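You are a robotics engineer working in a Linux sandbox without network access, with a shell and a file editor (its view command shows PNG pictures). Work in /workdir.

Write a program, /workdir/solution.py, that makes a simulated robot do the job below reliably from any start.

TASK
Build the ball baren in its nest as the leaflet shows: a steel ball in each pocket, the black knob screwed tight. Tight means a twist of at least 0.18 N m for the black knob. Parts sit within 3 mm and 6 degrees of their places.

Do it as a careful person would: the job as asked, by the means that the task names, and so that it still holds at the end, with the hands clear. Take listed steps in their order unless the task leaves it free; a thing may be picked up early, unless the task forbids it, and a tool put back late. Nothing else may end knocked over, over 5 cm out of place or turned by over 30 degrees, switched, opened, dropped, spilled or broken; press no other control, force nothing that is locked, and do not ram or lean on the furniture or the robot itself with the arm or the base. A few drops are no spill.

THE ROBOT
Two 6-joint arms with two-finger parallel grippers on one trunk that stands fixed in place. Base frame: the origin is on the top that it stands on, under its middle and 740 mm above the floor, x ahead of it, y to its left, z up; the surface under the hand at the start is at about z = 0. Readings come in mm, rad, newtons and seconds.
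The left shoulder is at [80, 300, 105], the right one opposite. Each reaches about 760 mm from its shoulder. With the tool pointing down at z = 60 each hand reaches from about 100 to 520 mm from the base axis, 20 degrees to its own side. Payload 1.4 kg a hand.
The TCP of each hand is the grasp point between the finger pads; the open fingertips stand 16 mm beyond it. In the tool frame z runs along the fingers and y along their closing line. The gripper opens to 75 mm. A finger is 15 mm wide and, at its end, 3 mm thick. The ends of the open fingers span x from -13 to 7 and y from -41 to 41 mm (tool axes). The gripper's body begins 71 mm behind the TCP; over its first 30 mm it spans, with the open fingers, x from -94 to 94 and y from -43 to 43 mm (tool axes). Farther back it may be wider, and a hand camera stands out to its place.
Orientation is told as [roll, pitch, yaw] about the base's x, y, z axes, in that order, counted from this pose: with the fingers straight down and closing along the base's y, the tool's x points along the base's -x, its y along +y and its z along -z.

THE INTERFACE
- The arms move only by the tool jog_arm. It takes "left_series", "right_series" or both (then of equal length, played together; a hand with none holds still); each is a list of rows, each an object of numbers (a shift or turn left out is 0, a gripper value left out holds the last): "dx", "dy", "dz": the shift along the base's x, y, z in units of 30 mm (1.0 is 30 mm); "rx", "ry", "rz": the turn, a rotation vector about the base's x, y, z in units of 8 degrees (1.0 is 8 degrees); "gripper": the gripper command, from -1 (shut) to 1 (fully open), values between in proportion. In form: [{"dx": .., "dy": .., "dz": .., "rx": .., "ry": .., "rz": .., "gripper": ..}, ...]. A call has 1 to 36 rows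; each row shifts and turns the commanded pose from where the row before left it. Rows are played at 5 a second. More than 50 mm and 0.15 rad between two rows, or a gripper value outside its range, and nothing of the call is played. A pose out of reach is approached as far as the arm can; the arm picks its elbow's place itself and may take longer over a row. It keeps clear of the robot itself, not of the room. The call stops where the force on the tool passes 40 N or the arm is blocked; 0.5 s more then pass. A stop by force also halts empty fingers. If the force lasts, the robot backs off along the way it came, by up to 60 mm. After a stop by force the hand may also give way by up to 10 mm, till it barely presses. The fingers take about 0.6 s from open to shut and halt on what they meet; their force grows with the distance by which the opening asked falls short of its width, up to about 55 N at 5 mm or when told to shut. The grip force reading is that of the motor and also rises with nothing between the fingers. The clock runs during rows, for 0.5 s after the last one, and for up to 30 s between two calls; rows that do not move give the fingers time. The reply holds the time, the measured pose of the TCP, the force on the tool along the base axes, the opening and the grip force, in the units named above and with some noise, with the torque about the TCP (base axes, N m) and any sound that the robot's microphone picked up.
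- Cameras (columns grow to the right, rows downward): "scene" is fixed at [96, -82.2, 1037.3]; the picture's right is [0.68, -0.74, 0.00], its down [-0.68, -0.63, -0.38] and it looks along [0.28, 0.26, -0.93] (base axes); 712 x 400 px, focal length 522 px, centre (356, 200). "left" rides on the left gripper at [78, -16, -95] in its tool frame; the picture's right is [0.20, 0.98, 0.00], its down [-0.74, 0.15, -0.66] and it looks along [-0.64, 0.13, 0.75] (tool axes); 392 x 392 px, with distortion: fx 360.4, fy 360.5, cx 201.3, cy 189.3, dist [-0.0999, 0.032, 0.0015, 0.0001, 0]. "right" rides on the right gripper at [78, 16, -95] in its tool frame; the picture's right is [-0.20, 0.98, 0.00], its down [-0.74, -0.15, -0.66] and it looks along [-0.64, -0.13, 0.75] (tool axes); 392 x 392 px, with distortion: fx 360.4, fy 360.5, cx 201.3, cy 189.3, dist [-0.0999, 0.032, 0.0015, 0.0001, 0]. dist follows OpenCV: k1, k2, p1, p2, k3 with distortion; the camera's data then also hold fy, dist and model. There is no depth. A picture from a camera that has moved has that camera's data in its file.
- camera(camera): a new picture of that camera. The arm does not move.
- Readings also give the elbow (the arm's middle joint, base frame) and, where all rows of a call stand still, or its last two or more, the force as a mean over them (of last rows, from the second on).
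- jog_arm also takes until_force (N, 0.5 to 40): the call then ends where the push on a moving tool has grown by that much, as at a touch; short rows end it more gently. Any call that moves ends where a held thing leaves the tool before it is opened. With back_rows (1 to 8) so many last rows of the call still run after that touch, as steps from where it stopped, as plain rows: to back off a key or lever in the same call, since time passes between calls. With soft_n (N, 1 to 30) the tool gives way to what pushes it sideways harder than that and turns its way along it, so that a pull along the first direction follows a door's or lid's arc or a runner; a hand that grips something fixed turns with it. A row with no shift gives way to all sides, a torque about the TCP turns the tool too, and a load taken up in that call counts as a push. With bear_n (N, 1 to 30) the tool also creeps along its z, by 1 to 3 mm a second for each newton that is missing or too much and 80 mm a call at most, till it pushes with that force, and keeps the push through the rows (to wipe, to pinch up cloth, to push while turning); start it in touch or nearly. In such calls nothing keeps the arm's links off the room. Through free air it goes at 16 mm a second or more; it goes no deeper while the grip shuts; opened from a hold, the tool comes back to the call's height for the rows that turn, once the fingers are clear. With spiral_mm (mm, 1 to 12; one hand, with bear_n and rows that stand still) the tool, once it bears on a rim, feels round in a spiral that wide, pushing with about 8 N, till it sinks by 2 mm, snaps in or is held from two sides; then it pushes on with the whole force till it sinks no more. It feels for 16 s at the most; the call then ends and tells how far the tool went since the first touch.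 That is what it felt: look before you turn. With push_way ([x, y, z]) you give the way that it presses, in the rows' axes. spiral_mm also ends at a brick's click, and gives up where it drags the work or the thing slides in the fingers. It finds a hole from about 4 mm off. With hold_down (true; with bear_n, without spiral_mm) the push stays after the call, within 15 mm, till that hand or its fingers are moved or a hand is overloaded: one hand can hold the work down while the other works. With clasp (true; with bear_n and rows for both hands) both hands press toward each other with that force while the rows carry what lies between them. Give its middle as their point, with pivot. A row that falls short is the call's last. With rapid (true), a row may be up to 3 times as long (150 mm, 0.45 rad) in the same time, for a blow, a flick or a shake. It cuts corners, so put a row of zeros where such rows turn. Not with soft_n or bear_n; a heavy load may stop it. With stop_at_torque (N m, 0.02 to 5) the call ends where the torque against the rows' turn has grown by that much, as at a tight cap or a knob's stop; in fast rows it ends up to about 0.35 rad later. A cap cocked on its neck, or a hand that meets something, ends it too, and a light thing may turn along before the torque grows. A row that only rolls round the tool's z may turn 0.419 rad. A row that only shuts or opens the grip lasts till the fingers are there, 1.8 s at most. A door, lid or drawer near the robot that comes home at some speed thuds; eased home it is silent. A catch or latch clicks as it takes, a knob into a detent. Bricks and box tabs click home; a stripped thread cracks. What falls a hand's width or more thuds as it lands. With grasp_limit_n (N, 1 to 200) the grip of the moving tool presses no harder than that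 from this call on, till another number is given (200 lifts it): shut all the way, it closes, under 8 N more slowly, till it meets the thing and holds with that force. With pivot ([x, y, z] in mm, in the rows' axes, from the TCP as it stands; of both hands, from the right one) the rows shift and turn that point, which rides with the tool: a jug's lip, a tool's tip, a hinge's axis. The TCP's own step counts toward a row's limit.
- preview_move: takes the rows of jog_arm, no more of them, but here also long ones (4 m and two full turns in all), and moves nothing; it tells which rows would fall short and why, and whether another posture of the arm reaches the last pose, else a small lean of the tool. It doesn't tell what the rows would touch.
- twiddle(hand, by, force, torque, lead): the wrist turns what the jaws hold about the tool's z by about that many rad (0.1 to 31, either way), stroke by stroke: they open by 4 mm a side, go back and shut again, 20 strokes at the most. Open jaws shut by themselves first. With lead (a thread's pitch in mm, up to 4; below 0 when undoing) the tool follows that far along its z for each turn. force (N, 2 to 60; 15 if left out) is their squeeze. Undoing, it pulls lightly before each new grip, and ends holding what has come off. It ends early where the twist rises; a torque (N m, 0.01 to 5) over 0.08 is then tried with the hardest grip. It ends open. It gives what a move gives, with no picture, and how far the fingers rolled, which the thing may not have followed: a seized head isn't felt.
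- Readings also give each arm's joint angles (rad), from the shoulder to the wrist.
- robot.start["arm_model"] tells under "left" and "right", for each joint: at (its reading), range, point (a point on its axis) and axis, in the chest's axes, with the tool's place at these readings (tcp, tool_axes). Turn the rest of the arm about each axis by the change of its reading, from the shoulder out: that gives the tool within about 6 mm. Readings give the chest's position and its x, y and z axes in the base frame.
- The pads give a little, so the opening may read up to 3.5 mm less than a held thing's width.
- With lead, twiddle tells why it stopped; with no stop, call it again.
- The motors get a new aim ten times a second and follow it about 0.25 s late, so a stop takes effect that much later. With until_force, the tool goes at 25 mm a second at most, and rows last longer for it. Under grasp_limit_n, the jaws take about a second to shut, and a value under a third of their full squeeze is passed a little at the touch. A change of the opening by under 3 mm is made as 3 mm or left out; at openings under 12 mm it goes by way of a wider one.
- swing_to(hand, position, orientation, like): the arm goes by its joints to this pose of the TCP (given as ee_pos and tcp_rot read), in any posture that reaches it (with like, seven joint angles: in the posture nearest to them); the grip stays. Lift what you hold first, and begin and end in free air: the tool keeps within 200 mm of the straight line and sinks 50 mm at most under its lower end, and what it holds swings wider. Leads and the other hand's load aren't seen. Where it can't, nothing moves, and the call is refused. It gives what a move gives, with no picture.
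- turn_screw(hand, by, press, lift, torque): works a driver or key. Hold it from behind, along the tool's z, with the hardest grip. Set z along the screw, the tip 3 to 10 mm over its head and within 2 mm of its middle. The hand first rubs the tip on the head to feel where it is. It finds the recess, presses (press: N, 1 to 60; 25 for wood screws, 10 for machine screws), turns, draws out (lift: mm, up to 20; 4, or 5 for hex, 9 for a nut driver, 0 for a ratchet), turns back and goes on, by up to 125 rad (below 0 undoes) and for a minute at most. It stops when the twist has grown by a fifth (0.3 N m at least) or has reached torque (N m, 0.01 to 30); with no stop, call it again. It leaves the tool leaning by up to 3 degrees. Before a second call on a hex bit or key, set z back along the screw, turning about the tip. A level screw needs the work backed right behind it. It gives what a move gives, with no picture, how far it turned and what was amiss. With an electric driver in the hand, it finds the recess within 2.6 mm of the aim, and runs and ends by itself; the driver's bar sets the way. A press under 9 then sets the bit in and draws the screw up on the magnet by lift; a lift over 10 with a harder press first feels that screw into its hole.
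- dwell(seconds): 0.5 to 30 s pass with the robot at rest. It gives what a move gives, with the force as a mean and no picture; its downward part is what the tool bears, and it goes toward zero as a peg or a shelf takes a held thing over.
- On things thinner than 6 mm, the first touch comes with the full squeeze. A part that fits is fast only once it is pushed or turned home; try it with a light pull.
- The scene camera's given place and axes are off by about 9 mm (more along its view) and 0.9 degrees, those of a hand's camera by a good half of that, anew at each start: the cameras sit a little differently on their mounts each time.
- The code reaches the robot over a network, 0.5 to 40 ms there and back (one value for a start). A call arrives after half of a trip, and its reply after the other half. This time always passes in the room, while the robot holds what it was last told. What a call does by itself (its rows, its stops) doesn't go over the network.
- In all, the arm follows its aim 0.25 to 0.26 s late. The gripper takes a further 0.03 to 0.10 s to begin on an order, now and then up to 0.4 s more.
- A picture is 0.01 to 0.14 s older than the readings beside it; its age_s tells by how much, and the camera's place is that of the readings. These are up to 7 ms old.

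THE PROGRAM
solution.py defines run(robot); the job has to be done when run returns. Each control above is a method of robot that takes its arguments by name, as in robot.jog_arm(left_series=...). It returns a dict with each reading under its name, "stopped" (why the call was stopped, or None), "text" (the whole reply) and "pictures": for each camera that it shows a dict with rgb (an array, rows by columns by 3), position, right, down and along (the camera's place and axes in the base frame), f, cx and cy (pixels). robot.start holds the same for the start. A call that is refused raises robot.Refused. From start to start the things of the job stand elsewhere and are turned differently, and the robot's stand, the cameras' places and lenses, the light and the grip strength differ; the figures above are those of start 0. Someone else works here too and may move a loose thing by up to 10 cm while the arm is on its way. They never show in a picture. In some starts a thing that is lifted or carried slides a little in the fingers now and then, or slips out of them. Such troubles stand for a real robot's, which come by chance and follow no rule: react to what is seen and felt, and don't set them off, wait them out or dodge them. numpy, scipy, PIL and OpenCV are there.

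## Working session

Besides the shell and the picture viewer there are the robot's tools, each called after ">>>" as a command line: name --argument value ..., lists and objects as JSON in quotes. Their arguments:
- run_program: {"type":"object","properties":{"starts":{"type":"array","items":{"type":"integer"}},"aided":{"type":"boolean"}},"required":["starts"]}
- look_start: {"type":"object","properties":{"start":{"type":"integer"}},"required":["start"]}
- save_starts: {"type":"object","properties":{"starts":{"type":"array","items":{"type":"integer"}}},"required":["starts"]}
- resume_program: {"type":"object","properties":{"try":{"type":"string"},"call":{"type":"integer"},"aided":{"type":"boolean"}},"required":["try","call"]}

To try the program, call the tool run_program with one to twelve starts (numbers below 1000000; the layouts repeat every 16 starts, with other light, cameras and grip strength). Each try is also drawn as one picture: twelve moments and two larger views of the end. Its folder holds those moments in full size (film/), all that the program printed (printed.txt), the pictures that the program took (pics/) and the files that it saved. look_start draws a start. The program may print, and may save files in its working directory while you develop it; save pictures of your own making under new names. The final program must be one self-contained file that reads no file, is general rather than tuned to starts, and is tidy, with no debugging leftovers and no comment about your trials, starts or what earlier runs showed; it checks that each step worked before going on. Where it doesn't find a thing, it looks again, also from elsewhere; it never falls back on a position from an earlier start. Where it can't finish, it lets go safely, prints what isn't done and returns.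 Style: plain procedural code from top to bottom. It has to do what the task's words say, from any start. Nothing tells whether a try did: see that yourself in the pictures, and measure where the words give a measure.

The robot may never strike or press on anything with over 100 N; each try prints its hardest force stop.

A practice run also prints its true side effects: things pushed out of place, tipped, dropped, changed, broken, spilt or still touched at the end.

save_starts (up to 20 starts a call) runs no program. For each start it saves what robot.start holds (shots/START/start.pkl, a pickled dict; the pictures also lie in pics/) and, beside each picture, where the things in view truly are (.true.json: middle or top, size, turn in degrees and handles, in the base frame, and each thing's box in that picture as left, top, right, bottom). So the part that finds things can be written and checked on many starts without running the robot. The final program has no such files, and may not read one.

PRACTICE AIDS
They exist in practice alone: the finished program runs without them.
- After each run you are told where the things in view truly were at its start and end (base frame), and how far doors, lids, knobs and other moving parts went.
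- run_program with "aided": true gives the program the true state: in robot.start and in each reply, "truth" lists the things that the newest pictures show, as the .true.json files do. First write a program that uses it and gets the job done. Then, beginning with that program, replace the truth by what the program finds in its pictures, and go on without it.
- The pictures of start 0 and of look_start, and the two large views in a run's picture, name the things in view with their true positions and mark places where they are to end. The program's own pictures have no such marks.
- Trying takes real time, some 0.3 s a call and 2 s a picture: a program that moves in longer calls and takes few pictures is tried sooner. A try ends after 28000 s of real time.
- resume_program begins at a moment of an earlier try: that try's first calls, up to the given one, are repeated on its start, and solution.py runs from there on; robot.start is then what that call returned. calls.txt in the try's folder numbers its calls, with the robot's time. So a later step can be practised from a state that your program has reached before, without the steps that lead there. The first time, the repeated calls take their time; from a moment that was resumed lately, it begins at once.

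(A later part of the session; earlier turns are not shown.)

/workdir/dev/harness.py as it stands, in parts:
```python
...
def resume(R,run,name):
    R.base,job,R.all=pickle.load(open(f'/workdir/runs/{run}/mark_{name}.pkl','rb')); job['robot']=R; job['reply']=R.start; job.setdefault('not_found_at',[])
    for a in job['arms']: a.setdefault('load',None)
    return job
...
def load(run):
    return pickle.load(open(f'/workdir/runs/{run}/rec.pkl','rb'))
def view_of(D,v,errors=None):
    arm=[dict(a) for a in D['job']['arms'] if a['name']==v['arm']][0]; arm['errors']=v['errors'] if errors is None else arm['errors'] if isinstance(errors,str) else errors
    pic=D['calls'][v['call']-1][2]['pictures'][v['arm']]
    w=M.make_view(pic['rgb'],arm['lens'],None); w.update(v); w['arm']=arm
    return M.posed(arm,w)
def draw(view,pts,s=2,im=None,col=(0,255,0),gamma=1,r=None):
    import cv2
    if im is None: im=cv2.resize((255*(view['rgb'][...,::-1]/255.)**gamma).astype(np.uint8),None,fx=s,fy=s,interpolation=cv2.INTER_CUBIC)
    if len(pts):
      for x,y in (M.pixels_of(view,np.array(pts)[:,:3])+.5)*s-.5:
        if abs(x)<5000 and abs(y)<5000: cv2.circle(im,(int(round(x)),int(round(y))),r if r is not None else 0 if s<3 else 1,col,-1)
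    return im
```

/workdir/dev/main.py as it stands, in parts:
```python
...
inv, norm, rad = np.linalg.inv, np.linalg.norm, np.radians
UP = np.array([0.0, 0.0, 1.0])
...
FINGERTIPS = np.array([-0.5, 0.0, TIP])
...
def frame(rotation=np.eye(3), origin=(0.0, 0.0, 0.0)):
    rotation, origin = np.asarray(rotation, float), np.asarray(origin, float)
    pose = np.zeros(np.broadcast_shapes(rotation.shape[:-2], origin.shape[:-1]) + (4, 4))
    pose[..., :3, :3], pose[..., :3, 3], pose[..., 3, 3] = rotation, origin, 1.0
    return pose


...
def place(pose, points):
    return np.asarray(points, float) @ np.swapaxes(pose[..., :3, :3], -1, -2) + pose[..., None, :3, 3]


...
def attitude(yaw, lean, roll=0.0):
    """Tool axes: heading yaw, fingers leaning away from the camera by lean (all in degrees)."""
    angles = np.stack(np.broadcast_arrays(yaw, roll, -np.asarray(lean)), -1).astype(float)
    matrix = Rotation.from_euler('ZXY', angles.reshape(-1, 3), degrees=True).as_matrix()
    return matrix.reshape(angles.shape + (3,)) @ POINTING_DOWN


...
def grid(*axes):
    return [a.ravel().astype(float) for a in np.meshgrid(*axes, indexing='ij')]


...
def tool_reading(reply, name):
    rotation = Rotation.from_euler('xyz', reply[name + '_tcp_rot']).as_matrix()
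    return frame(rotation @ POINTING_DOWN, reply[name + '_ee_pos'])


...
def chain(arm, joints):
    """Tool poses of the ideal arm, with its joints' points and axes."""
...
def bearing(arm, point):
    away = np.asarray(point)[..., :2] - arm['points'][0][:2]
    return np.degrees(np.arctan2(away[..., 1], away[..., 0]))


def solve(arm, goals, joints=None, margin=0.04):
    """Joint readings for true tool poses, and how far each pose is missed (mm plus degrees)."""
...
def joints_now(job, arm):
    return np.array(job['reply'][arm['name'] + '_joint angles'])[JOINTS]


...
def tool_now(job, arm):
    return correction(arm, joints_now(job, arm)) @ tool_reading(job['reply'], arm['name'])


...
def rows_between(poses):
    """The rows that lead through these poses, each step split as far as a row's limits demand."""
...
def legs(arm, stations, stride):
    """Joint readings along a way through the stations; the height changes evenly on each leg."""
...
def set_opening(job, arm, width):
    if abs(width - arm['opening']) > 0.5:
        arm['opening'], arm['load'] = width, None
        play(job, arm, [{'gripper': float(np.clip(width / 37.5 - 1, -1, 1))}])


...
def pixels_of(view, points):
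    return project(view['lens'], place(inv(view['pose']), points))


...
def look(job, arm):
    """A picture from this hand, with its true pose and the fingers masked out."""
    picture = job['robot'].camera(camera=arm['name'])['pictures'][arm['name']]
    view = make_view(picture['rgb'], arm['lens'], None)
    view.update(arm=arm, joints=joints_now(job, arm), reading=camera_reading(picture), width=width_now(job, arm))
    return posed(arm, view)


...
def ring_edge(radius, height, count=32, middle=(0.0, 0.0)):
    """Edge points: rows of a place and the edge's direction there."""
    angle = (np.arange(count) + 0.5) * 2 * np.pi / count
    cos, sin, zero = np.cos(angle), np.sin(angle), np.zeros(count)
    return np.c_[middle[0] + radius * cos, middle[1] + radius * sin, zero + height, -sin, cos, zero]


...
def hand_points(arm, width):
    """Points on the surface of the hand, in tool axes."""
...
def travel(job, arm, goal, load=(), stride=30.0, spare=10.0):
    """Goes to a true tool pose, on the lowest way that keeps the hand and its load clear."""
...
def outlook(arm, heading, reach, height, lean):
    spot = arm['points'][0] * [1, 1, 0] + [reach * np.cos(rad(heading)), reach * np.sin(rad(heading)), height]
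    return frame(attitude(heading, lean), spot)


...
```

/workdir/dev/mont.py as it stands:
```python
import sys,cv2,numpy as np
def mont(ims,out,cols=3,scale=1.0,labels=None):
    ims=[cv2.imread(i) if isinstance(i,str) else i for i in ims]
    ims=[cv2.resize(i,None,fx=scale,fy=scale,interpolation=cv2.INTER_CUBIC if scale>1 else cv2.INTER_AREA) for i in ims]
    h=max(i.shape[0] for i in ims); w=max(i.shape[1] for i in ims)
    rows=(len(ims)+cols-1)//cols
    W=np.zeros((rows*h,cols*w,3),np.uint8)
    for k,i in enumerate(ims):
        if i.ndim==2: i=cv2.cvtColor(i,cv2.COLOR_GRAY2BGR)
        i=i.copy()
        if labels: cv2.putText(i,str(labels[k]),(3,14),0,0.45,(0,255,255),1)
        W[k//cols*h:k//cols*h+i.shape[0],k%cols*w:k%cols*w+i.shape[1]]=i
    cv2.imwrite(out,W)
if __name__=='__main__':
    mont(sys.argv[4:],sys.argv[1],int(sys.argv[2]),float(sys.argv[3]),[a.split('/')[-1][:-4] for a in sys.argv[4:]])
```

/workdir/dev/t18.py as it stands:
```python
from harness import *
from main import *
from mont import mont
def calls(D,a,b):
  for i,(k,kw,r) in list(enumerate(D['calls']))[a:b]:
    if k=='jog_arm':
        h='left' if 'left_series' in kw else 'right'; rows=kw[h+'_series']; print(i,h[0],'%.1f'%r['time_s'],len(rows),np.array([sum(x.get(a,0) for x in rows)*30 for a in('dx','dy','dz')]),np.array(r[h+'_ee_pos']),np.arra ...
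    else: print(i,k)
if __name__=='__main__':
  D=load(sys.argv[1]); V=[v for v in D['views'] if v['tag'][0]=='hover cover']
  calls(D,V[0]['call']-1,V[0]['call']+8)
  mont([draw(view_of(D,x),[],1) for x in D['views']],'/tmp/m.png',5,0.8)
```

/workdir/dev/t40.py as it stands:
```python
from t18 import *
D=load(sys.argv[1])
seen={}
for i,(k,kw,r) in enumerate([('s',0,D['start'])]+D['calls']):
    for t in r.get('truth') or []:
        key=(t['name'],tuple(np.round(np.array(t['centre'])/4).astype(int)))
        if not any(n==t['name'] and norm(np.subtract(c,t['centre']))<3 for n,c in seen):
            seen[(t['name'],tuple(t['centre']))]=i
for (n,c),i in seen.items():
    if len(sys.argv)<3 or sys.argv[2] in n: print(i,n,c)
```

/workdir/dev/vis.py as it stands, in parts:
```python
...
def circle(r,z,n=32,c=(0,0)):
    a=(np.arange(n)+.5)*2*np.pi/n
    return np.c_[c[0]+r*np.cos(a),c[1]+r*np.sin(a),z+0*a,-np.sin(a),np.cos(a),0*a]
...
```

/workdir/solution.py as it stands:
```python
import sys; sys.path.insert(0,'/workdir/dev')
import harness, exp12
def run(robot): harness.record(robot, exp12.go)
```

```bash
cd /workdir/dev; python - <<'E'
import json,glob
for f in sorted(glob.glob('../shots/2/**/*.true.json',recursive=True)):
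    print(f); 
    d=json.load(open(f)); d=d if isinstance(d,list) else d.get('things',d)
    for t in d:
        if 'ball' in t['name']: print('  ',t)
E
cat > t41.py <<'E'
from t18 import *
D=load(sys.argv[1]); p=np.array(eval(sys.argv[2]),float); ims=[];lab=[]
for v in D['views'][:int(sys.argv[3])]:
    w=view_of(D,v,'final'); loc=place(inv(w['pose']),[p])[0]; px=pixels_of(w,[p])[0]
    if loc[2]>0 and (px>0).all() and (px<392).all():
        im=draw(w,[],1); cv2.circle(im,tuple(px.astype(int)),22,(0,255,0),1); ims.append(im); lab.append(v['call'])
print(lab)
mont(ims[:12],'/tmp/m.png',4,1.0,lab[:12])
E
python t41.py 027_start2 "(108,356,8)" 90
```

```text
../shots/2/pics/000_left.true.json
   {'name': 'steel ball', 'centre': [178.0, 200.0, 17.0], 'size': [16.0, 16.0, 16.0], 'yaw': -80.0, 'tilt': 0, 'foot_top_z': [9.0, 25.0]}
   {'name': 'steel ball', 'centre': [117.0, 179.0, 8.0], 'size': [16.0, 16.0, 16.0], 'yaw': 28.0, 'tilt': 0, 'foot_top_z': [0.0, 16.0]}
   {'name': 'steel ball', 'centre': [219.0, 290.0, 17.0], 'size': [16.0, 16.0, 16.0], 'yaw': -55.0, 'tilt': 0, 'foot_top_z': [9.0, 25.0]}
   {'name': 'steel ball', 'centre': [338.0, 377.0, 17.0], 'size': [16.0, 16.0, 16.0], 'yaw': 120.0, 'tilt': 0, 'foot_top_z': [9.0, 25.0], 'box': [378, -1, 406, 34]}
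   {'name': 'steel ball', 'centre': [333.0, 415.0, 17.0], 'size': [16.0, 16.0, 16.0], 'yaw': 13.0, 'tilt': 0, 'foot_top_z': [9.0, 25.0]}
   {'name': 'steel ball', 'centre': [404.0, 345.0, 17.0], 'size': [16.0, 16.0, 16.0], 'yaw': -114.0, 'tilt': 0, 'foot_top_z': [9.0, 25.0], 'box': [274, 100, 303, 128]}
   {'name': 'steel ball', 'centre': [399.0, 403.0, 17.0], 'size': [16.0, 16.0, 16.0], 'yaw': -112.0, 'tilt': 0, 'foot_top_z': [9.0, 25.0], 'box': [366, 118, 394, 145]}
   {'name': 'ball baren leaflet', 'centre': [545.0, 95.0, 133.0], 'size': [420.0, 193.0, 265.0], 'yaw': -91.0, 'tilt': 0, 'foot_top_z': [0.0, 265.0], 'box': [-5, 99, 204, 398]}
   {'name': 'ball plate', 'centre': [250.0, 90.0, 44.0], 'size': [100.0, 100.0, 62.0], 'yaw': -90.0, 'tilt': 0, 'foot_top_z': [13.0, 75.0]}
../shots/2/pics/000_right.true.json
   {'name': 'steel ball', 'centre': [178.0, 200.0, 17.0], 'size': [16.0, 16.0, 16.0], 'yaw': -80.0, 'tilt': 0, 'foot_top_z': [9.0, 25.0]}
   {'name': 'steel ball', 'centre': [117.0, 179.0, 8.0], 'size': [16.0, 16.0, 16.0], 'yaw': 28.0, 'tilt': 0, 'foot_top_z': [0.0, 16.0]}
   {'name': 'steel ball', 'centre': [219.0, 290.0, 17.0], 'size': [16.0, 16.0, 16.0], 'yaw': -55.0, 'tilt': 0, 'foot_top_z': [9.0, 25.0]}
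   {'name': 'steel ball', 'centre': [338.0, 377.0, 17.0], 'size': [16.0, 16.0, 16.0], 'yaw': 120.0, 'tilt': 0, 'foot_top_z': [9.0, 25.0]}
   {'name': 'steel ball', 'centre': [333.0, 415.0, 17.0], 'size': [16.0, 16.0, 16.0], 'yaw': 13.0, 'tilt': 0, 'foot_top_z': [9.0, 25.0]}
   {'name': 'steel ball', 'centre': [404.0, 345.0, 17.0], 'size': [16.0, 16.0, 16.0], 'yaw': -114.0, 'tilt': 0, 'foot_top_z': [9.0, 25.0]}
   {'name': 'steel ball', 'centre': [399.0, 403.0, 17.0], 'size': [16.0, 16.0, 16.0], 'yaw': -112.0, 'tilt': 0, 'foot_top_z': [9.0, 25.0]}
   {'name': 'ball baren leaflet', 'centre': [545.0, 95.0, 133.0], 'size': [420.0, 193.0, 265.0], 'yaw': -91.0, 'tilt': 0, 'foot_top_z': [0.0, 265.0]}
   {'name': 'ball plate', 'centre': [250.0, 90.0, 44.0], 'size': [100.0, 100.0, 62.0], 'yaw': -90.0, 'tilt': 0, 'foot_top_z': [13.0, 75.0]}
../shots/2/pics/000_scene.true.json
   {'name': 'steel ball', 'centre': [178.0, 200.0, 17.0], 'size': [16.0, 16.0, 16.0], 'yaw': -80.0, 'tilt': 0, 'foot_top_z': [9.0, 25.0], 'box': [293, 228, 301, 236]}
   {'name': 'steel ball', 'centre': [117.0, 179.0, 8.0], 'size': [16.0, 16.0, 16.0], 'yaw': 28.0, 'tilt': 0, 'foot_top_z': [0.0, 16.0], 'box': [277, 257, 286, 266]}
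   {'name': 'steel ball', 'centre': [219.0, 290.0, 17.0], 'size': [16.0, 16.0, 16.0], 'yaw': -55.0, 'tilt': 0, 'foot_top_z': [9.0, 25.0], 'box': [278, 185, 286, 193]}
   {'name': 'steel ball', 'centre': [338.0, 377.0, 17.0], 'size': [16.0, 16.0, 16.0], 'yaw': 120.0, 'tilt': 0, 'foot_top_z': [9.0, 25.0], 'box': [292, 125, 300, 133]}
   {'name': 'steel ball', 'centre': [333.0, 415.0, 17.0], 'size': [16.0, 16.0, 16.0], 'yaw': 13.0, 'tilt': 0, 'foot_top_z': [9.0, 25.0], 'box': [279, 116, 286, 123]}
   {'name': 'steel ball', 'centre': [404.0, 345.0, 17.0], 'size': [16.0, 16.0, 16.0], 'yaw': -114.0, 'tilt': 0, 'foot_top_z': [9.0, 25.0], 'box': [325, 116, 332, 123]}
   {'name': 'steel ball', 'centre': [399.0, 403.0, 17.0], 'size': [16.0, 16.0, 16.0], 'yaw': -112.0, 'tilt': 0, 'foot_top_z': [9.0, 25.0], 'box': [305, 102, 312, 109]}
   {'name': 'ball baren leaflet', 'centre': [545.0, 95.0, 133.0], 'size': [420.0, 193.0, 265.0], 'yaw': -91.0, 'tilt': 0, 'foot_top_z': [0.0, 265.0], 'box': [360, 0, 608, 249]}
   {'name': 'ball plate', 'centre': [250.0, 90.0, 44.0], 'size': [100.0, 100.0, 62.0], 'yaw': -90.0, 'tilt': 0, 'foot_top_z': [13.0, 75.0], 'box': [337, 220, 390, 269]}
[13, 53, 57, 65, 67, 69, 275]
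```

View /tmp/m.png

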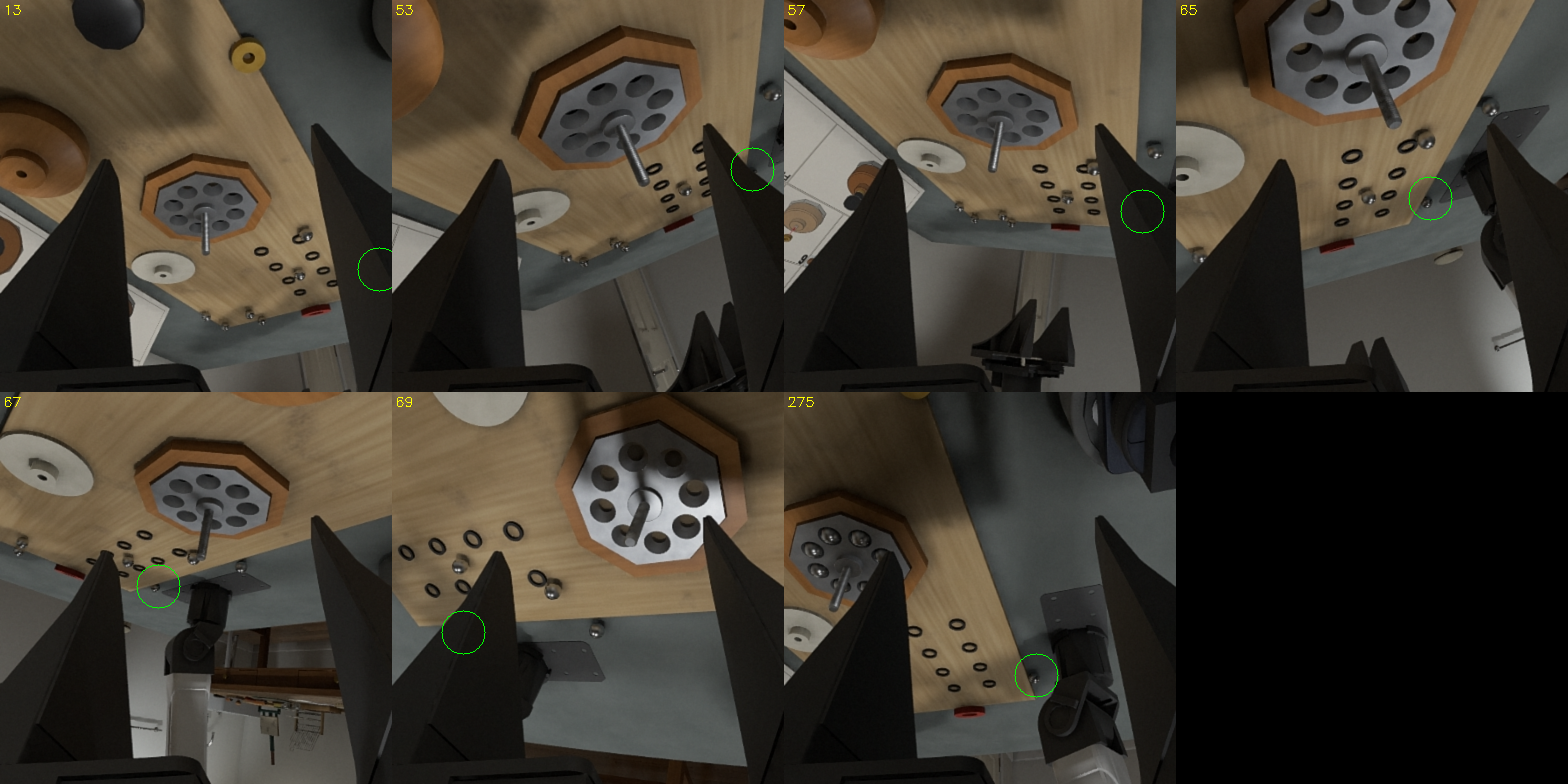

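```bash
cd /workdir/dev; ls ../runs | grep -E "start(2|18)$"; for r in $(ls ../runs | grep -E "start(2|18)$"); do [ -f ../runs/$r/rec.pkl ] && echo $r && python t40.py $r "steel" | head -9; done; python - <<'E'
import json,glob,numpy as np
for s in range(16):
    L=[]
    for f in sorted(glob.glob('../shots/%d/**/*.true.json'%s,recursive=True)):
        d=json.load(open(f)); d=d if isinstance(d,list) else d.get('things',d)
        for t in d:
            if t['name']=='steel ball' and t['centre'] not in L: L.append(t['centre'])
    print(s,len(L),sorted((int(np.hypot(c[0]-80,c[1]-300)),tuple(map(int,c))) for c in L)[:4])
E
```

```text
008_start18
027_start2
008_start18
0 steel ball (178.0, 200.0, 17.0)
0 steel ball (117.0, 179.0, 8.0)
0 steel ball (219.0, 290.0, 17.0)
0 steel ball (338.0, 377.0, 17.0)
0 steel ball (333.0, 415.0, 17.0)
0 steel ball (404.0, 345.0, 17.0)
0 steel ball (399.0, 403.0, 17.0)
17 steel ball (126.0, 363.0, 8.0)
027_start2
0 steel ball (178.0, 200.0, 17.0)
0 steel ball (117.0, 179.0, 8.0)
0 steel ball (219.0, 290.0, 17.0)
0 steel ball (338.0, 377.0, 17.0)
0 steel ball (333.0, 415.0, 17.0)
0 steel ball (404.0, 345.0, 17.0)
0 steel ball (399.0, 403.0, 17.0)
26 steel ball (126.0, 363.0, 8.0)
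88 steel ball (117.0, 178.0, 27.0)
0 8 [(156, (224, 239, 8)), (171, (251, 285, 17)), (213, (290, 263, 17)), (242, (322, 314, 17))]
1 8 [(133, (202, 246, 17)), (165, (240, 259, 17)), (169, (174, 159, 8)), (201, (218, 153, 17))]
2 7 [(126, (117, 179, 8)), (139, (219, 290, 17)), (140, (178, 200, 17)), (269, (338, 377, 17))]
3 8 [(154, (224, 243, 8)), (155, (235, 309, 17)), (160, (153, 157, 8)), (212, (190, 118, 8))]
4 8 [(144, (224, 311, 8)), (156, (222, 234, 8)), (157, (193, 190, 8)), (200, (274, 352, 17))]
5 8 [(219, (224, 135, 8)), (287, (306, 122, 17)), (297, (342, 159, 17)), (300, (368, 213, 17))]
6 8 [(125, (188, 237, 17)), (127, (207, 314, 17)), (188, (188, 145, 17)), (229, (232, 128, 17))]
7 8 [(156, (149, 160, 8)), (161, (203, 196, 17)), (183, (240, 211, 17)), (202, (197, 135, 17))]
8 8 [(190, (252, 218, 17)), (207, (249, 179, 17)), (244, (309, 215, 17)), (258, (236, 94, 17))]
9 7 [(174, (254, 304, 17)), (176, (249, 250, 17)), (206, (260, 199, 17)), (311, (385, 365, 17))]
10 8 [(145, (224, 277, 8)), (156, (216, 223, 8)), (217, (217, 131, 8)), (225, (305, 300, 17))]
11 8 [(183, (203, 164, 17)), (211, (141, 97, 8)), (221, (269, 184, 17)), (289, (349, 193, 17))]
12 8 [(238, (237, 121, 17)), (250, (187, 74, 8)), (274, (341, 216, 17)), (282, (290, 111, 17))]
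13 8 [(225, (242, 143, 17)), (268, (236, 82, 17)), (282, (344, 200, 17)), (293, (317, 127, 17))]
14 8 [(209, (235, 159, 17)), (256, (241, 100, 17)), (280, (329, 171, 17)), (331, (331, 83, 17))]
15 8 [(184, (240, 209, 17)), (201, (207, 144, 17)), (225, (293, 226, 17)), (265, (214, 71, 17))]
```

```bash
cd /workdir/dev; cat > t42.py <<'E'
from t18 import *
D=load('027_start2'); job=D['job']
for a in job['arms']: print(a['name'],a['range'],a['points'],a['errors'])
print(job['plate'][:3,3])
arm=job['arms'][0]
p=np.array([126-19+0,363-7+0,8.])
Y,L,Ro=grid(np.arange(-105,106,15),np.arange(-60,41,5),np.arange(-50,51,10))
b=bearing(arm,p); print('bearing',b,norm(p[:2]-arm['points'][0][:2]-arm['errors'][12:14]))
rot=attitude(b+Y,L,Ro); poses=frame(rot,p-rot@(FINGERTIPS-5*UP))
q,miss=solve(arm,poses)
pts=place(poses,hand_points(arm,30))
foot=arm['points'][0][:2]+arm['errors'][12:14]
rad_=norm(pts[...,:2]-foot,axis=-1)
ok=miss<.5
print(ok.sum())
for i in sorted(np.flatnonzero(ok),key=lambda i:-rad_[i].min())[:25]: print(Y[i],L[i],Ro[i],q[i].round(2).tolist(),rad_[i].min().round(),pts[i,:,2].min().round(1))
E
python t42.py
```

```text
left [[-2.6  3. ]
 [-1.5  2.1]
 [ 0.   3.1]
 [-1.5  1.5]
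 [ 0.   3.1]
 [-2.1  2.1]] [[ 59.9 300.1  64.2]
 [ 79.9 300.  105.1]
 [189.7 299.5 345.2]
 [441.7 298.3 355.6]
 [481.8 298.2 281.9]
 [442.6 298.1 246.3]] [ 0.  -0.2  0.5  3.5 -3.3  1.  -0.   0.1 -0.2  0.7  1.8  0.   0.4 -0.  -1.8  0.4 -0.2  0.  -1.7 -1.6  2.   0.3  0.7  0.1]
right [[-2.6  3. ]
 [-1.5  2.1]
 [ 0.   3.1]
 [-1.5  1.5]
 [ 0.   3.1]
 [-2.1  2.1]] [[  59.9 -299.9   64.2]
 [  79.9 -299.8  105.1]
 [ 191.  -299.4  344.6]
 [ 441.8 -298.4  371.3]
 [ 481.9 -298.2  297.6]
 [ 442.7 -298.1  262. ]] [ -0.9  -0.3   0.3  -2.9  -0.5  -3.9   0.    0.1   0.1   0.2   0.9   0.  -37.2  -0.7   1.6  -0.6  -0.5  -0.4  -2.    0.9   0.4  -0.2  -0.4  -0.4]
[231.   82.9  23. ]
bearing 49.883314578019515 72.86258184459345
3048
0.0 -60.0 0.0 [-0.87, 0.67, 2.17, 1.29, 1.63, -0.02] 67.0 -32.0
0.0 -60.0 10.0 [-0.84, 0.68, 2.17, 1.3, 1.68, 0.15] 67.0 -39.2
0.0 -60.0 -10.0 [-0.91, 0.68, 2.17, 1.3, 1.57, -0.19] 67.0 -39.2
0.0 -5.0 40.0 [-0.17, 0.01, 2.51, 1.12, 2.07, 0.84] 67.0 -7.4
0.0 -55.0 0.0 [-0.87, 0.58, 2.21, 1.26, 1.63, -0.02] 67.0 -21.6
0.0 -55.0 10.0 [-0.82, 0.59, 2.2, 1.26, 1.69, 0.15] 67.0 -28.9
0.0 -60.0 20.0 [-0.8, 0.69, 2.16, 1.31, 1.74, 0.32] 67.0 -45.0
0.0 -55.0 -10.0 [-0.92, 0.59, 2.2, 1.26, 1.57, -0.19] 67.0 -28.9
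0.0 -50.0 10.0 [-0.81, 0.5, 2.24, 1.23, 1.69, 0.15] 67.0 -18.4
0.0 -50.0 0.0 [-0.87, 0.49, 2.25, 1.22, 1.63, -0.02] 67.0 -10.9
0.0 -60.0 -20.0 [-0.94, 0.69, 2.16, 1.31, 1.52, -0.36] 67.0 -45.0
0.0 -55.0 20.0 [-0.78, 0.61, 2.2, 1.28, 1.75, 0.32] 67.0 -35.2
0.0 -45.0 0.0 [-0.87, 0.4, 2.29, 1.19, 1.63, -0.02] 67.0 -0.1
0.0 -5.0 50.0 [-0.09, 0.2, 2.46, 1.17, 2.12, 1.0] 67.0 -8.9
0.0 -50.0 -10.0 [-0.93, 0.5, 2.24, 1.23, 1.56, -0.19] 67.0 -18.4
0.0 -45.0 10.0 [-0.8, 0.41, 2.29, 1.19, 1.7, 0.15] 67.0 -7.8
0.0 -10.0 40.0 [-0.24, 0.07, 2.48, 1.13, 2.05, 0.8] 67.0 -7.7
0.0 -45.0 -10.0 [-0.94, 0.41, 2.29, 1.19, 1.56, -0.19] 67.0 -7.8
0.0 -50.0 20.0 [-0.76, 0.52, 2.24, 1.24, 1.76, 0.32] 67.0 -25.2
0.0 -55.0 -20.0 [-0.96, 0.61, 2.2, 1.28, 1.51, -0.36] 67.0 -35.2
0.0 -60.0 30.0 [-0.77, 0.72, 2.15, 1.34, 1.79, 0.49] 67.0 -49.1
0.0 -45.0 20.0 [-0.73, 0.44, 2.27, 1.21, 1.77, 0.33] 67.0 -15.0
0.0 -50.0 -20.0 [-0.99, 0.52, 2.23, 1.24, 1.5, -0.36] 67.0 -25.2
0.0 -60.0 -30.0 [-0.97, 0.72, 2.15, 1.34, 1.47, -0.53] 67.0 -49.1
0.0 -40.0 20.0 [-0.71, 0.35, 2.31, 1.18, 1.78, 0.33] 67.0 -4.8
```

```bash
cd /workdir/dev; cat > t43.py <<'E'
from t18 import *
D=load('027_start2'); ims=[]
for v in D['views']:
    if v['call'] in (65,67,69,275):
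        w=view_of(D,v,'final'); a=D['job']['arms'][0]; foot=a['points'][0][:2]+a['errors'][12:14]
        im=draw(w,ring_edge(62,0,40,foot),3,gamma=.55); im=draw(w,ring_edge(42,0,30,foot+[0,80]),3,im,(0,0,255)); im=draw(w,ring_edge(42,0,30,foot-[0,80]),3,im,(0,0,255))
        c=((pixels_of(w,[[*foot,30]])[0])*3).astype(int); x0=np.clip(c[0]-350,0,1176-700); y0=np.clip(c[1]-300,0,1176-600)
        ims.append(im[y0:y0+600,x0:x0+700])
mont(ims,'/tmp/m.png',2,1.0)
E
python t43.py
```

```text
(no output)
```

View /tmp/m.png

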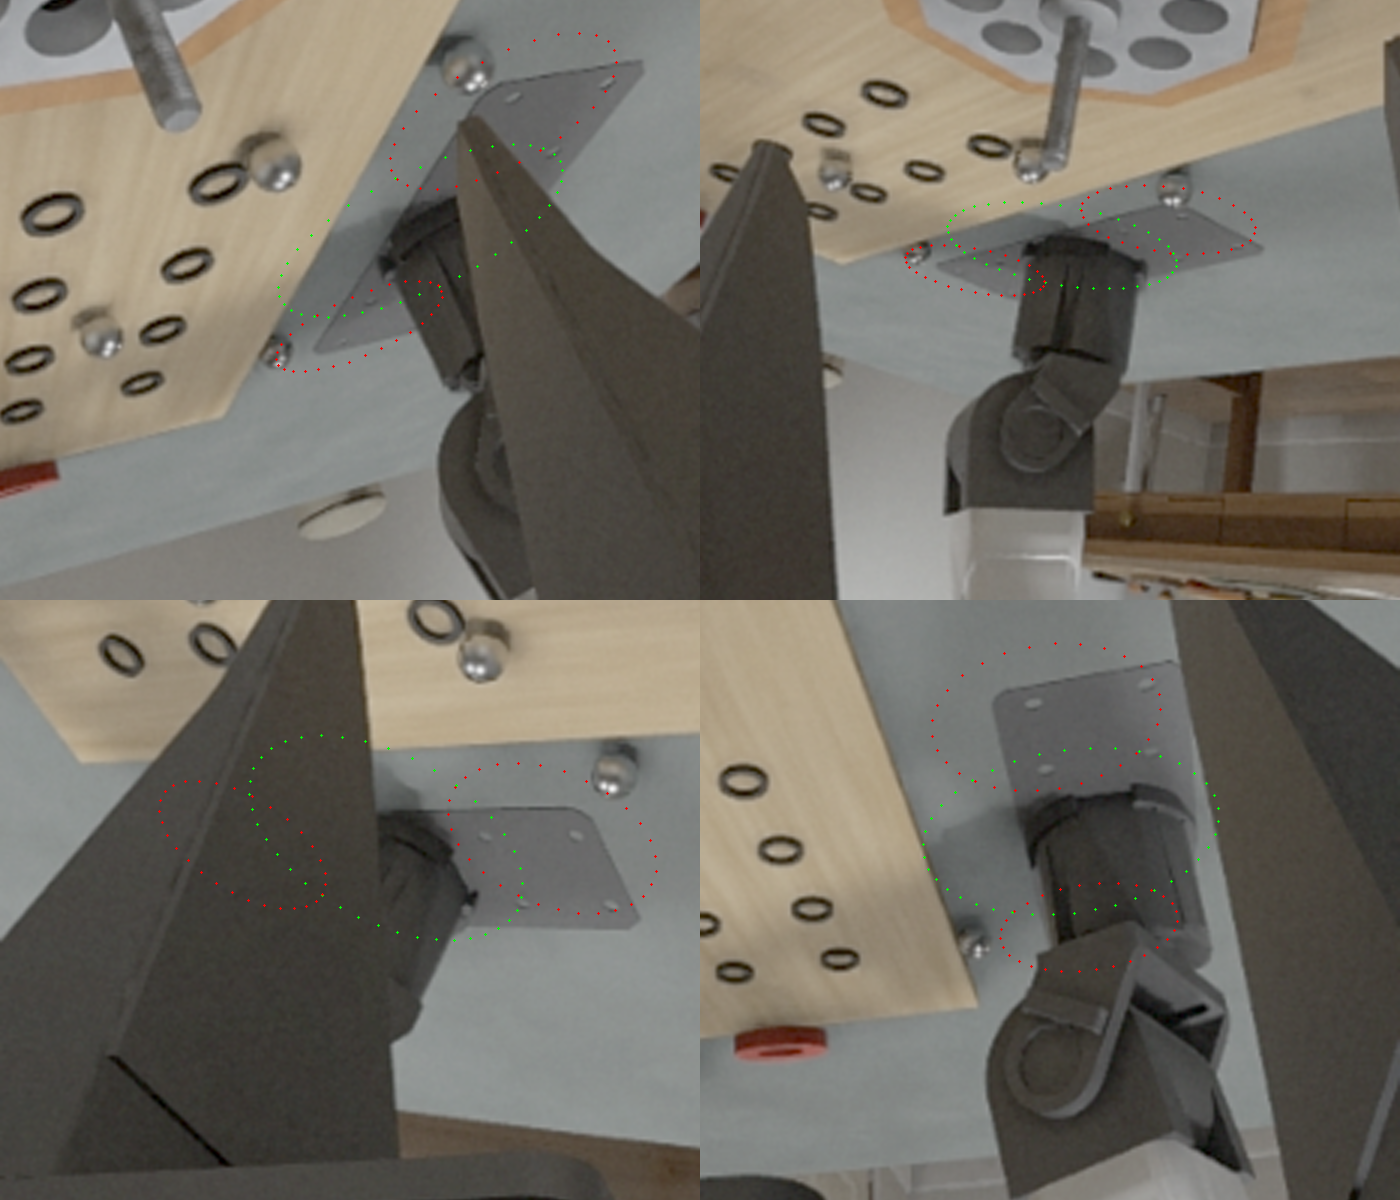

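```bash
cd /workdir/dev; cat > exp13.py <<'E'
from devlog import *
def go(R):
    job=resume(R,'027_start2','found'); job['reply']=R.start
    arm=job['arms'][0]; p=np.array([108,357,8.]); b=bearing(arm,p); out=[]
    set_opening(job,arm,26)
    travel(job,arm,outlook(arm,50,170,100,-10))
    for k,(h,reach,z,sw,ln) in enumerate([(0,130,110,-90,0),(0,130,110,90,0),(50,130,110,-90,0),(50,130,110,90,0),(-50,130,110,-90,0),(50,130,90,0,-35),(0,130,90,0,-35)]):
        g=outlook(arm,h,reach,z,0); g[:3,:3]=attitude(h+sw,ln)
        print(k,solve(arm,g)[1],travel(job,arm,g),norm(tool_now(job,arm)[:3,3]-g[:3,3]).round(1)); look(job,arm)
    for sw in (-110,-95,-80,-65,-50,-35,0,85,100,115):
        g=outlook(arm,50,170,100,0); g[:3,:3]=attitude(b+sw,0); travel(job,arm,g)
        for ln in (-35,-25,-15,-5,10,25,40):
            for ro in (-15,0,15):
                rot=attitude(b+sw,ln,ro); goal=frame(rot,p-rot@(FINGERTIPS-5*UP))
                q,miss=solve(arm,goal)
                pts=place(goal,hand_points(arm,26)); rr=norm(pts[:,:2]-arm['points'][0][:2],axis=1).min()
                if miss>.5 or rr<25: continue
                way=legs(arm,np.array([joints_now(job,arm),q]),30); poses=chain(arm,way)[0]; poses[0]=tool_reading(job['reply'],'left')
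                r=R.preview_move(left_series=rows_between(poses))
                out.append((sw,ln,ro,rr,r['text']))
    pickle.dump(out,open('out.pkl','wb')); print(len(out)); print(out[0]); print(out[-1])
E
sed -i 's/exp12/exp13/g' ../solution.py
```

```text
(no output)
```

>>> resume_program --try "027_start2" --call 77 --aided true

```text
start 2: the program ran to its end; ended at 199 s after 132 calls; force stops 0; side effects: none; picture: runs/028_start2/film.png
truly, at the start (base frame, mm): steel ball middle [178.0, 200.0, 17.0], turned -80.0 degrees; steel ball middle [117.0, 179.0, 8.0], turned 28.0 degrees; steel ball middle [219.0, 290.0, 17.0], turned -55.0 degrees; steel ball middle [338.0, 377.0, 17.0], turned 120.0 degrees; steel ball middle [333.0, 415.0, 17.0], turned 13.0 degrees; steel ball middle [404.0, 345.0, 17.0], turned -114.0 degrees; steel ball middle [399.0, 403.0, 17.0], turned -112.0 degrees; white thrust disc middle [371.0, 180.0, 16.0], turned -95.0 degrees; beech cover middle [339.0, -61.0, 28.0], turned -173.0 degrees; brass collar middle [136.0, -36.0, 13.0], turned -166.0 degrees; black knob middle [192.0, -116.0, 25.0], turned -141.0 degrees; yellow t-shirt middle [372.0, -397.0, 35.0], its own corners (two of the hem, then the upper outer ends) [[295.0, -404.0, 5.0], [367.0, -395.0, 6.0], [423.0, -498.0, 5.0], [318.0, -322.0, 5.0]], the middle of its top edge [458.0, -421.0, 9.0], 21% lying open; washing tub middle [370.0, -410.0, 43.0], turned -90.0 degrees; ball baren leaflet middle [545.0, 95.0, 133.0], turned -91.0 degrees; baren work board middle [275.0, 90.0, 10.0], turned -90.0 degrees; ball plate middle [250.0, 90.0, 44.0], turned -90.0 degrees
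truly, at the end (base frame, mm): steel ball middle [178.0, 200.0, 17.0], turned -80.0 degrees; steel ball middle [117.0, 179.0, 8.0], turned 28.0 degrees; steel ball middle [126.0, 363.0, 8.0], turned 58.0 degrees; steel ball middle [219.0, 290.0, 17.0], turned -55.0 degrees; steel ball middle [338.0, 377.0, 17.0], turned 120.0 degrees; steel ball middle [333.0, 415.0, 17.0], turned 13.0 degrees; steel ball middle [404.0, 345.0, 17.0], turned -114.0 degrees; steel ball middle [399.0, 403.0, 17.0], turned -112.0 degrees; white thrust disc middle [371.0, 180.0, 16.0], turned -95.0 degrees; red cushion ring middle [244.0, 442.0, 11.0], turned -66.0 degrees; beech cover middle [339.0, -61.0, 28.0], turned -173.0 degrees; brass collar middle [136.0, -36.0, 13.0], turned -166.0 degrees; black knob middle [192.0, -116.0, 25.0], turned -141.0 degrees; yellow t-shirt middle [372.0, -397.0, 35.0], its own corners (two of the hem, then the upper outer ends) [[295.0, -404.0, 5.0], [367.0, -395.0, 6.0], [423.0, -498.0, 5.0], [318.0, -322.0, 5.0]], the middle of its top edge [458.0, -421.0, 9.0], 21% lying open; washing tub middle [370.0, -410.0, 43.0], turned -90.0 degrees; ball plate middle [250.0, 90.0, 44.0], turned -90.0 degrees
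0 0.0015151314778038968 None 2.4
1 0.003571426120440109 None 2.1
2 0.0055749101852467 None 2.9
3 0.006102996130229363 None 1.4
4 0.005095427230071466 None 3.1
5 0.00021593623270372517 None 3.5
6 0.00017231784091987557 None 4.2
104
(-110, -35, -15, np.float64(47.29752380820575), 'every row is in reach')
(115, 10, 15, np.float64(49.341820495826695), "left hand would fall short: row 4, 5 (row 4: the arm would meet the robot's body; short by 14.0 mm and 0.035 rad; no clear posture reaches the last pose from here)")
cpu 2 s
```

```bash
cd /workdir/dev; python - <<'E'
from t18 import *
out=pickle.load(open('../runs/028_start2/out.pkl','rb'))
import itertools,re
for sw,g in itertools.groupby(out,key=lambda o:o[0]):
    print(sw,' '.join('%d/%d:%d%s'%(o[1],o[2],o[3],'+' if 'every row' in o[4] else '-'+''.join(re.findall(r'short by (\d+)',o[4])[:1])) for o in g))
D=load('028_start2'); a=D['job']['arms'][0]; foot=a['points'][0][:2]
mont([draw(view_of(D,v),ring_edge(36,0,30,foot),1,gamma=.7) for v in D['views']],'/tmp/m.png',4,1.0)
E
```

```text
-110 -35/-15:47+ -35/0:28-11 -25/-15:46+ -25/0:25-7 -15/-15:49+ -15/0:28-12 -5/-15:47-6 -5/0:25-11 10/-15:50-14 10/0:29-19
-95 -35/-15:57+ -35/0:40+ -25/-15:54+ -25/0:34-6 -15/-15:52+ -15/0:29-16 -5/-15:53+ -5/0:30-24 10/-15:52-18 10/0:29-6 25/-15:55-4
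-80 -35/-15:58+ -35/0:40-12 -25/-15:58+ -25/0:39-4 -15/-15:56+ -15/0:37-9 -5/-15:52+ -5/0:29-21 10/-15:51-22 10/0:30-5 25/-15:51-17 25/0:28-14
-65 -35/-15:57+ -35/0:34-21 -25/-15:57+ -25/0:36-20 -15/-15:57+ -15/0:33-10 -5/-15:53+ -5/0:36-16 10/-15:45-22 25/-15:44-7
-50 -35/-15:58+ -35/0:33-5 -35/15:26-9 -25/-15:57+ -15/-15:54+ -15/0:27-9 -5/-15:50+ 10/-15:41-21 10/0:26-15 25/-15:31-12 40/-15:30-5
-35 -35/-15:58+ -35/0:38-8 -35/15:39-4 -25/-15:45-8 -15/-15:40-11 -5/-15:37-9 10/-15:34-22
0 -35/-15:51-20 -35/0:51-3 -35/15:60+ -25/-15:28-17 -25/0:28-21 -25/15:42-15 -15/15:29-15 -5/15:28-6 25/-15:26-23 25/15:25-5
85 -35/-15:41-5 -35/0:52-7 -35/15:57-12 -25/-15:33-14 -25/0:43-18 -25/15:58-19 -15/0:34-7 -15/15:54-14 -5/0:29-22 -5/15:52-9 10/0:33-15 10/15:54-27 25/0:29-15 25/15:53-16
100 -35/-15:27-13 -35/0:38-13 -35/15:55-9 -25/0:30-6 -25/15:51-11 -15/0:28-5 -15/15:51-25 -5/0:32-5 -5/15:53-19 10/0:28-18 10/15:51-10 25/15:56-23
115 -35/15:43-11 -25/15:44-17 -15/0:26-19 -15/15:44-17 -5/15:44-28 10/0:25-18 10/15:49-14Traceback (most recent call last):
  File "<stdin>", line 6, in <module>
KeyError: 'arms'
```

View /tmp/m.png

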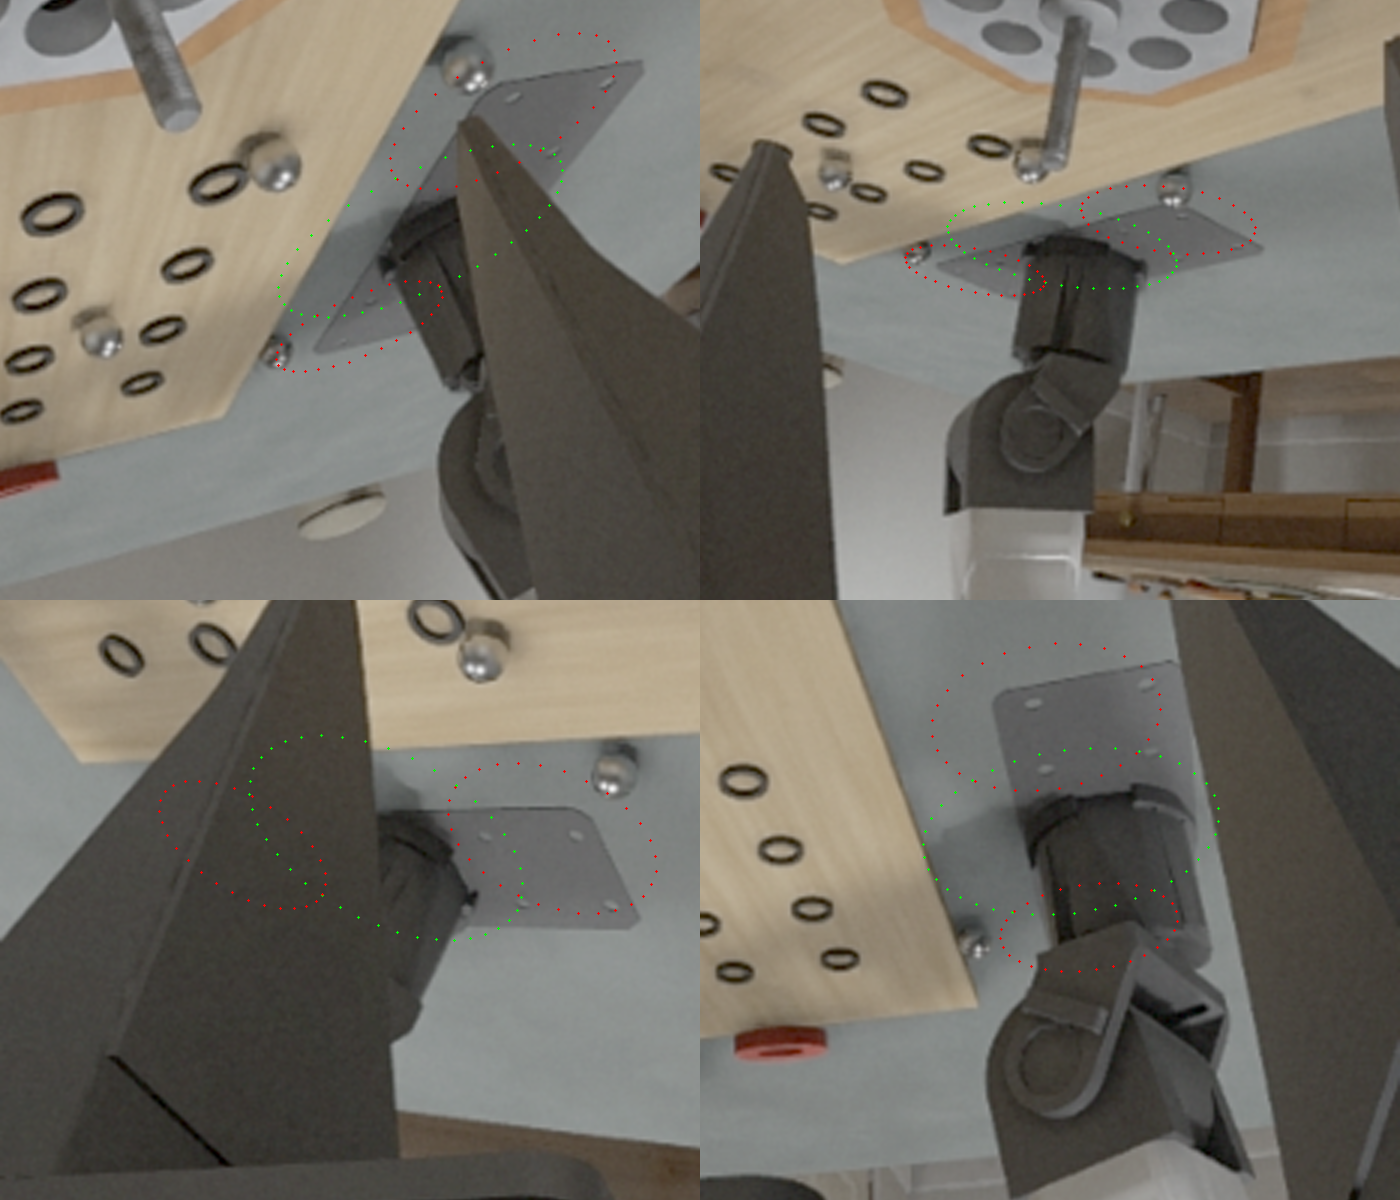

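```bash
cd /workdir/dev; python - <<'E'
from t18 import *
D=load('028_start2')
mont([(255*(c[2]['pictures']['left']['rgb'][...,::-1]/255.)**.7).astype(np.uint8) for c in D['calls'] if c[0]=='camera'],'/tmp/m.png',4,0.9)
E
```

```text
(no output)
```

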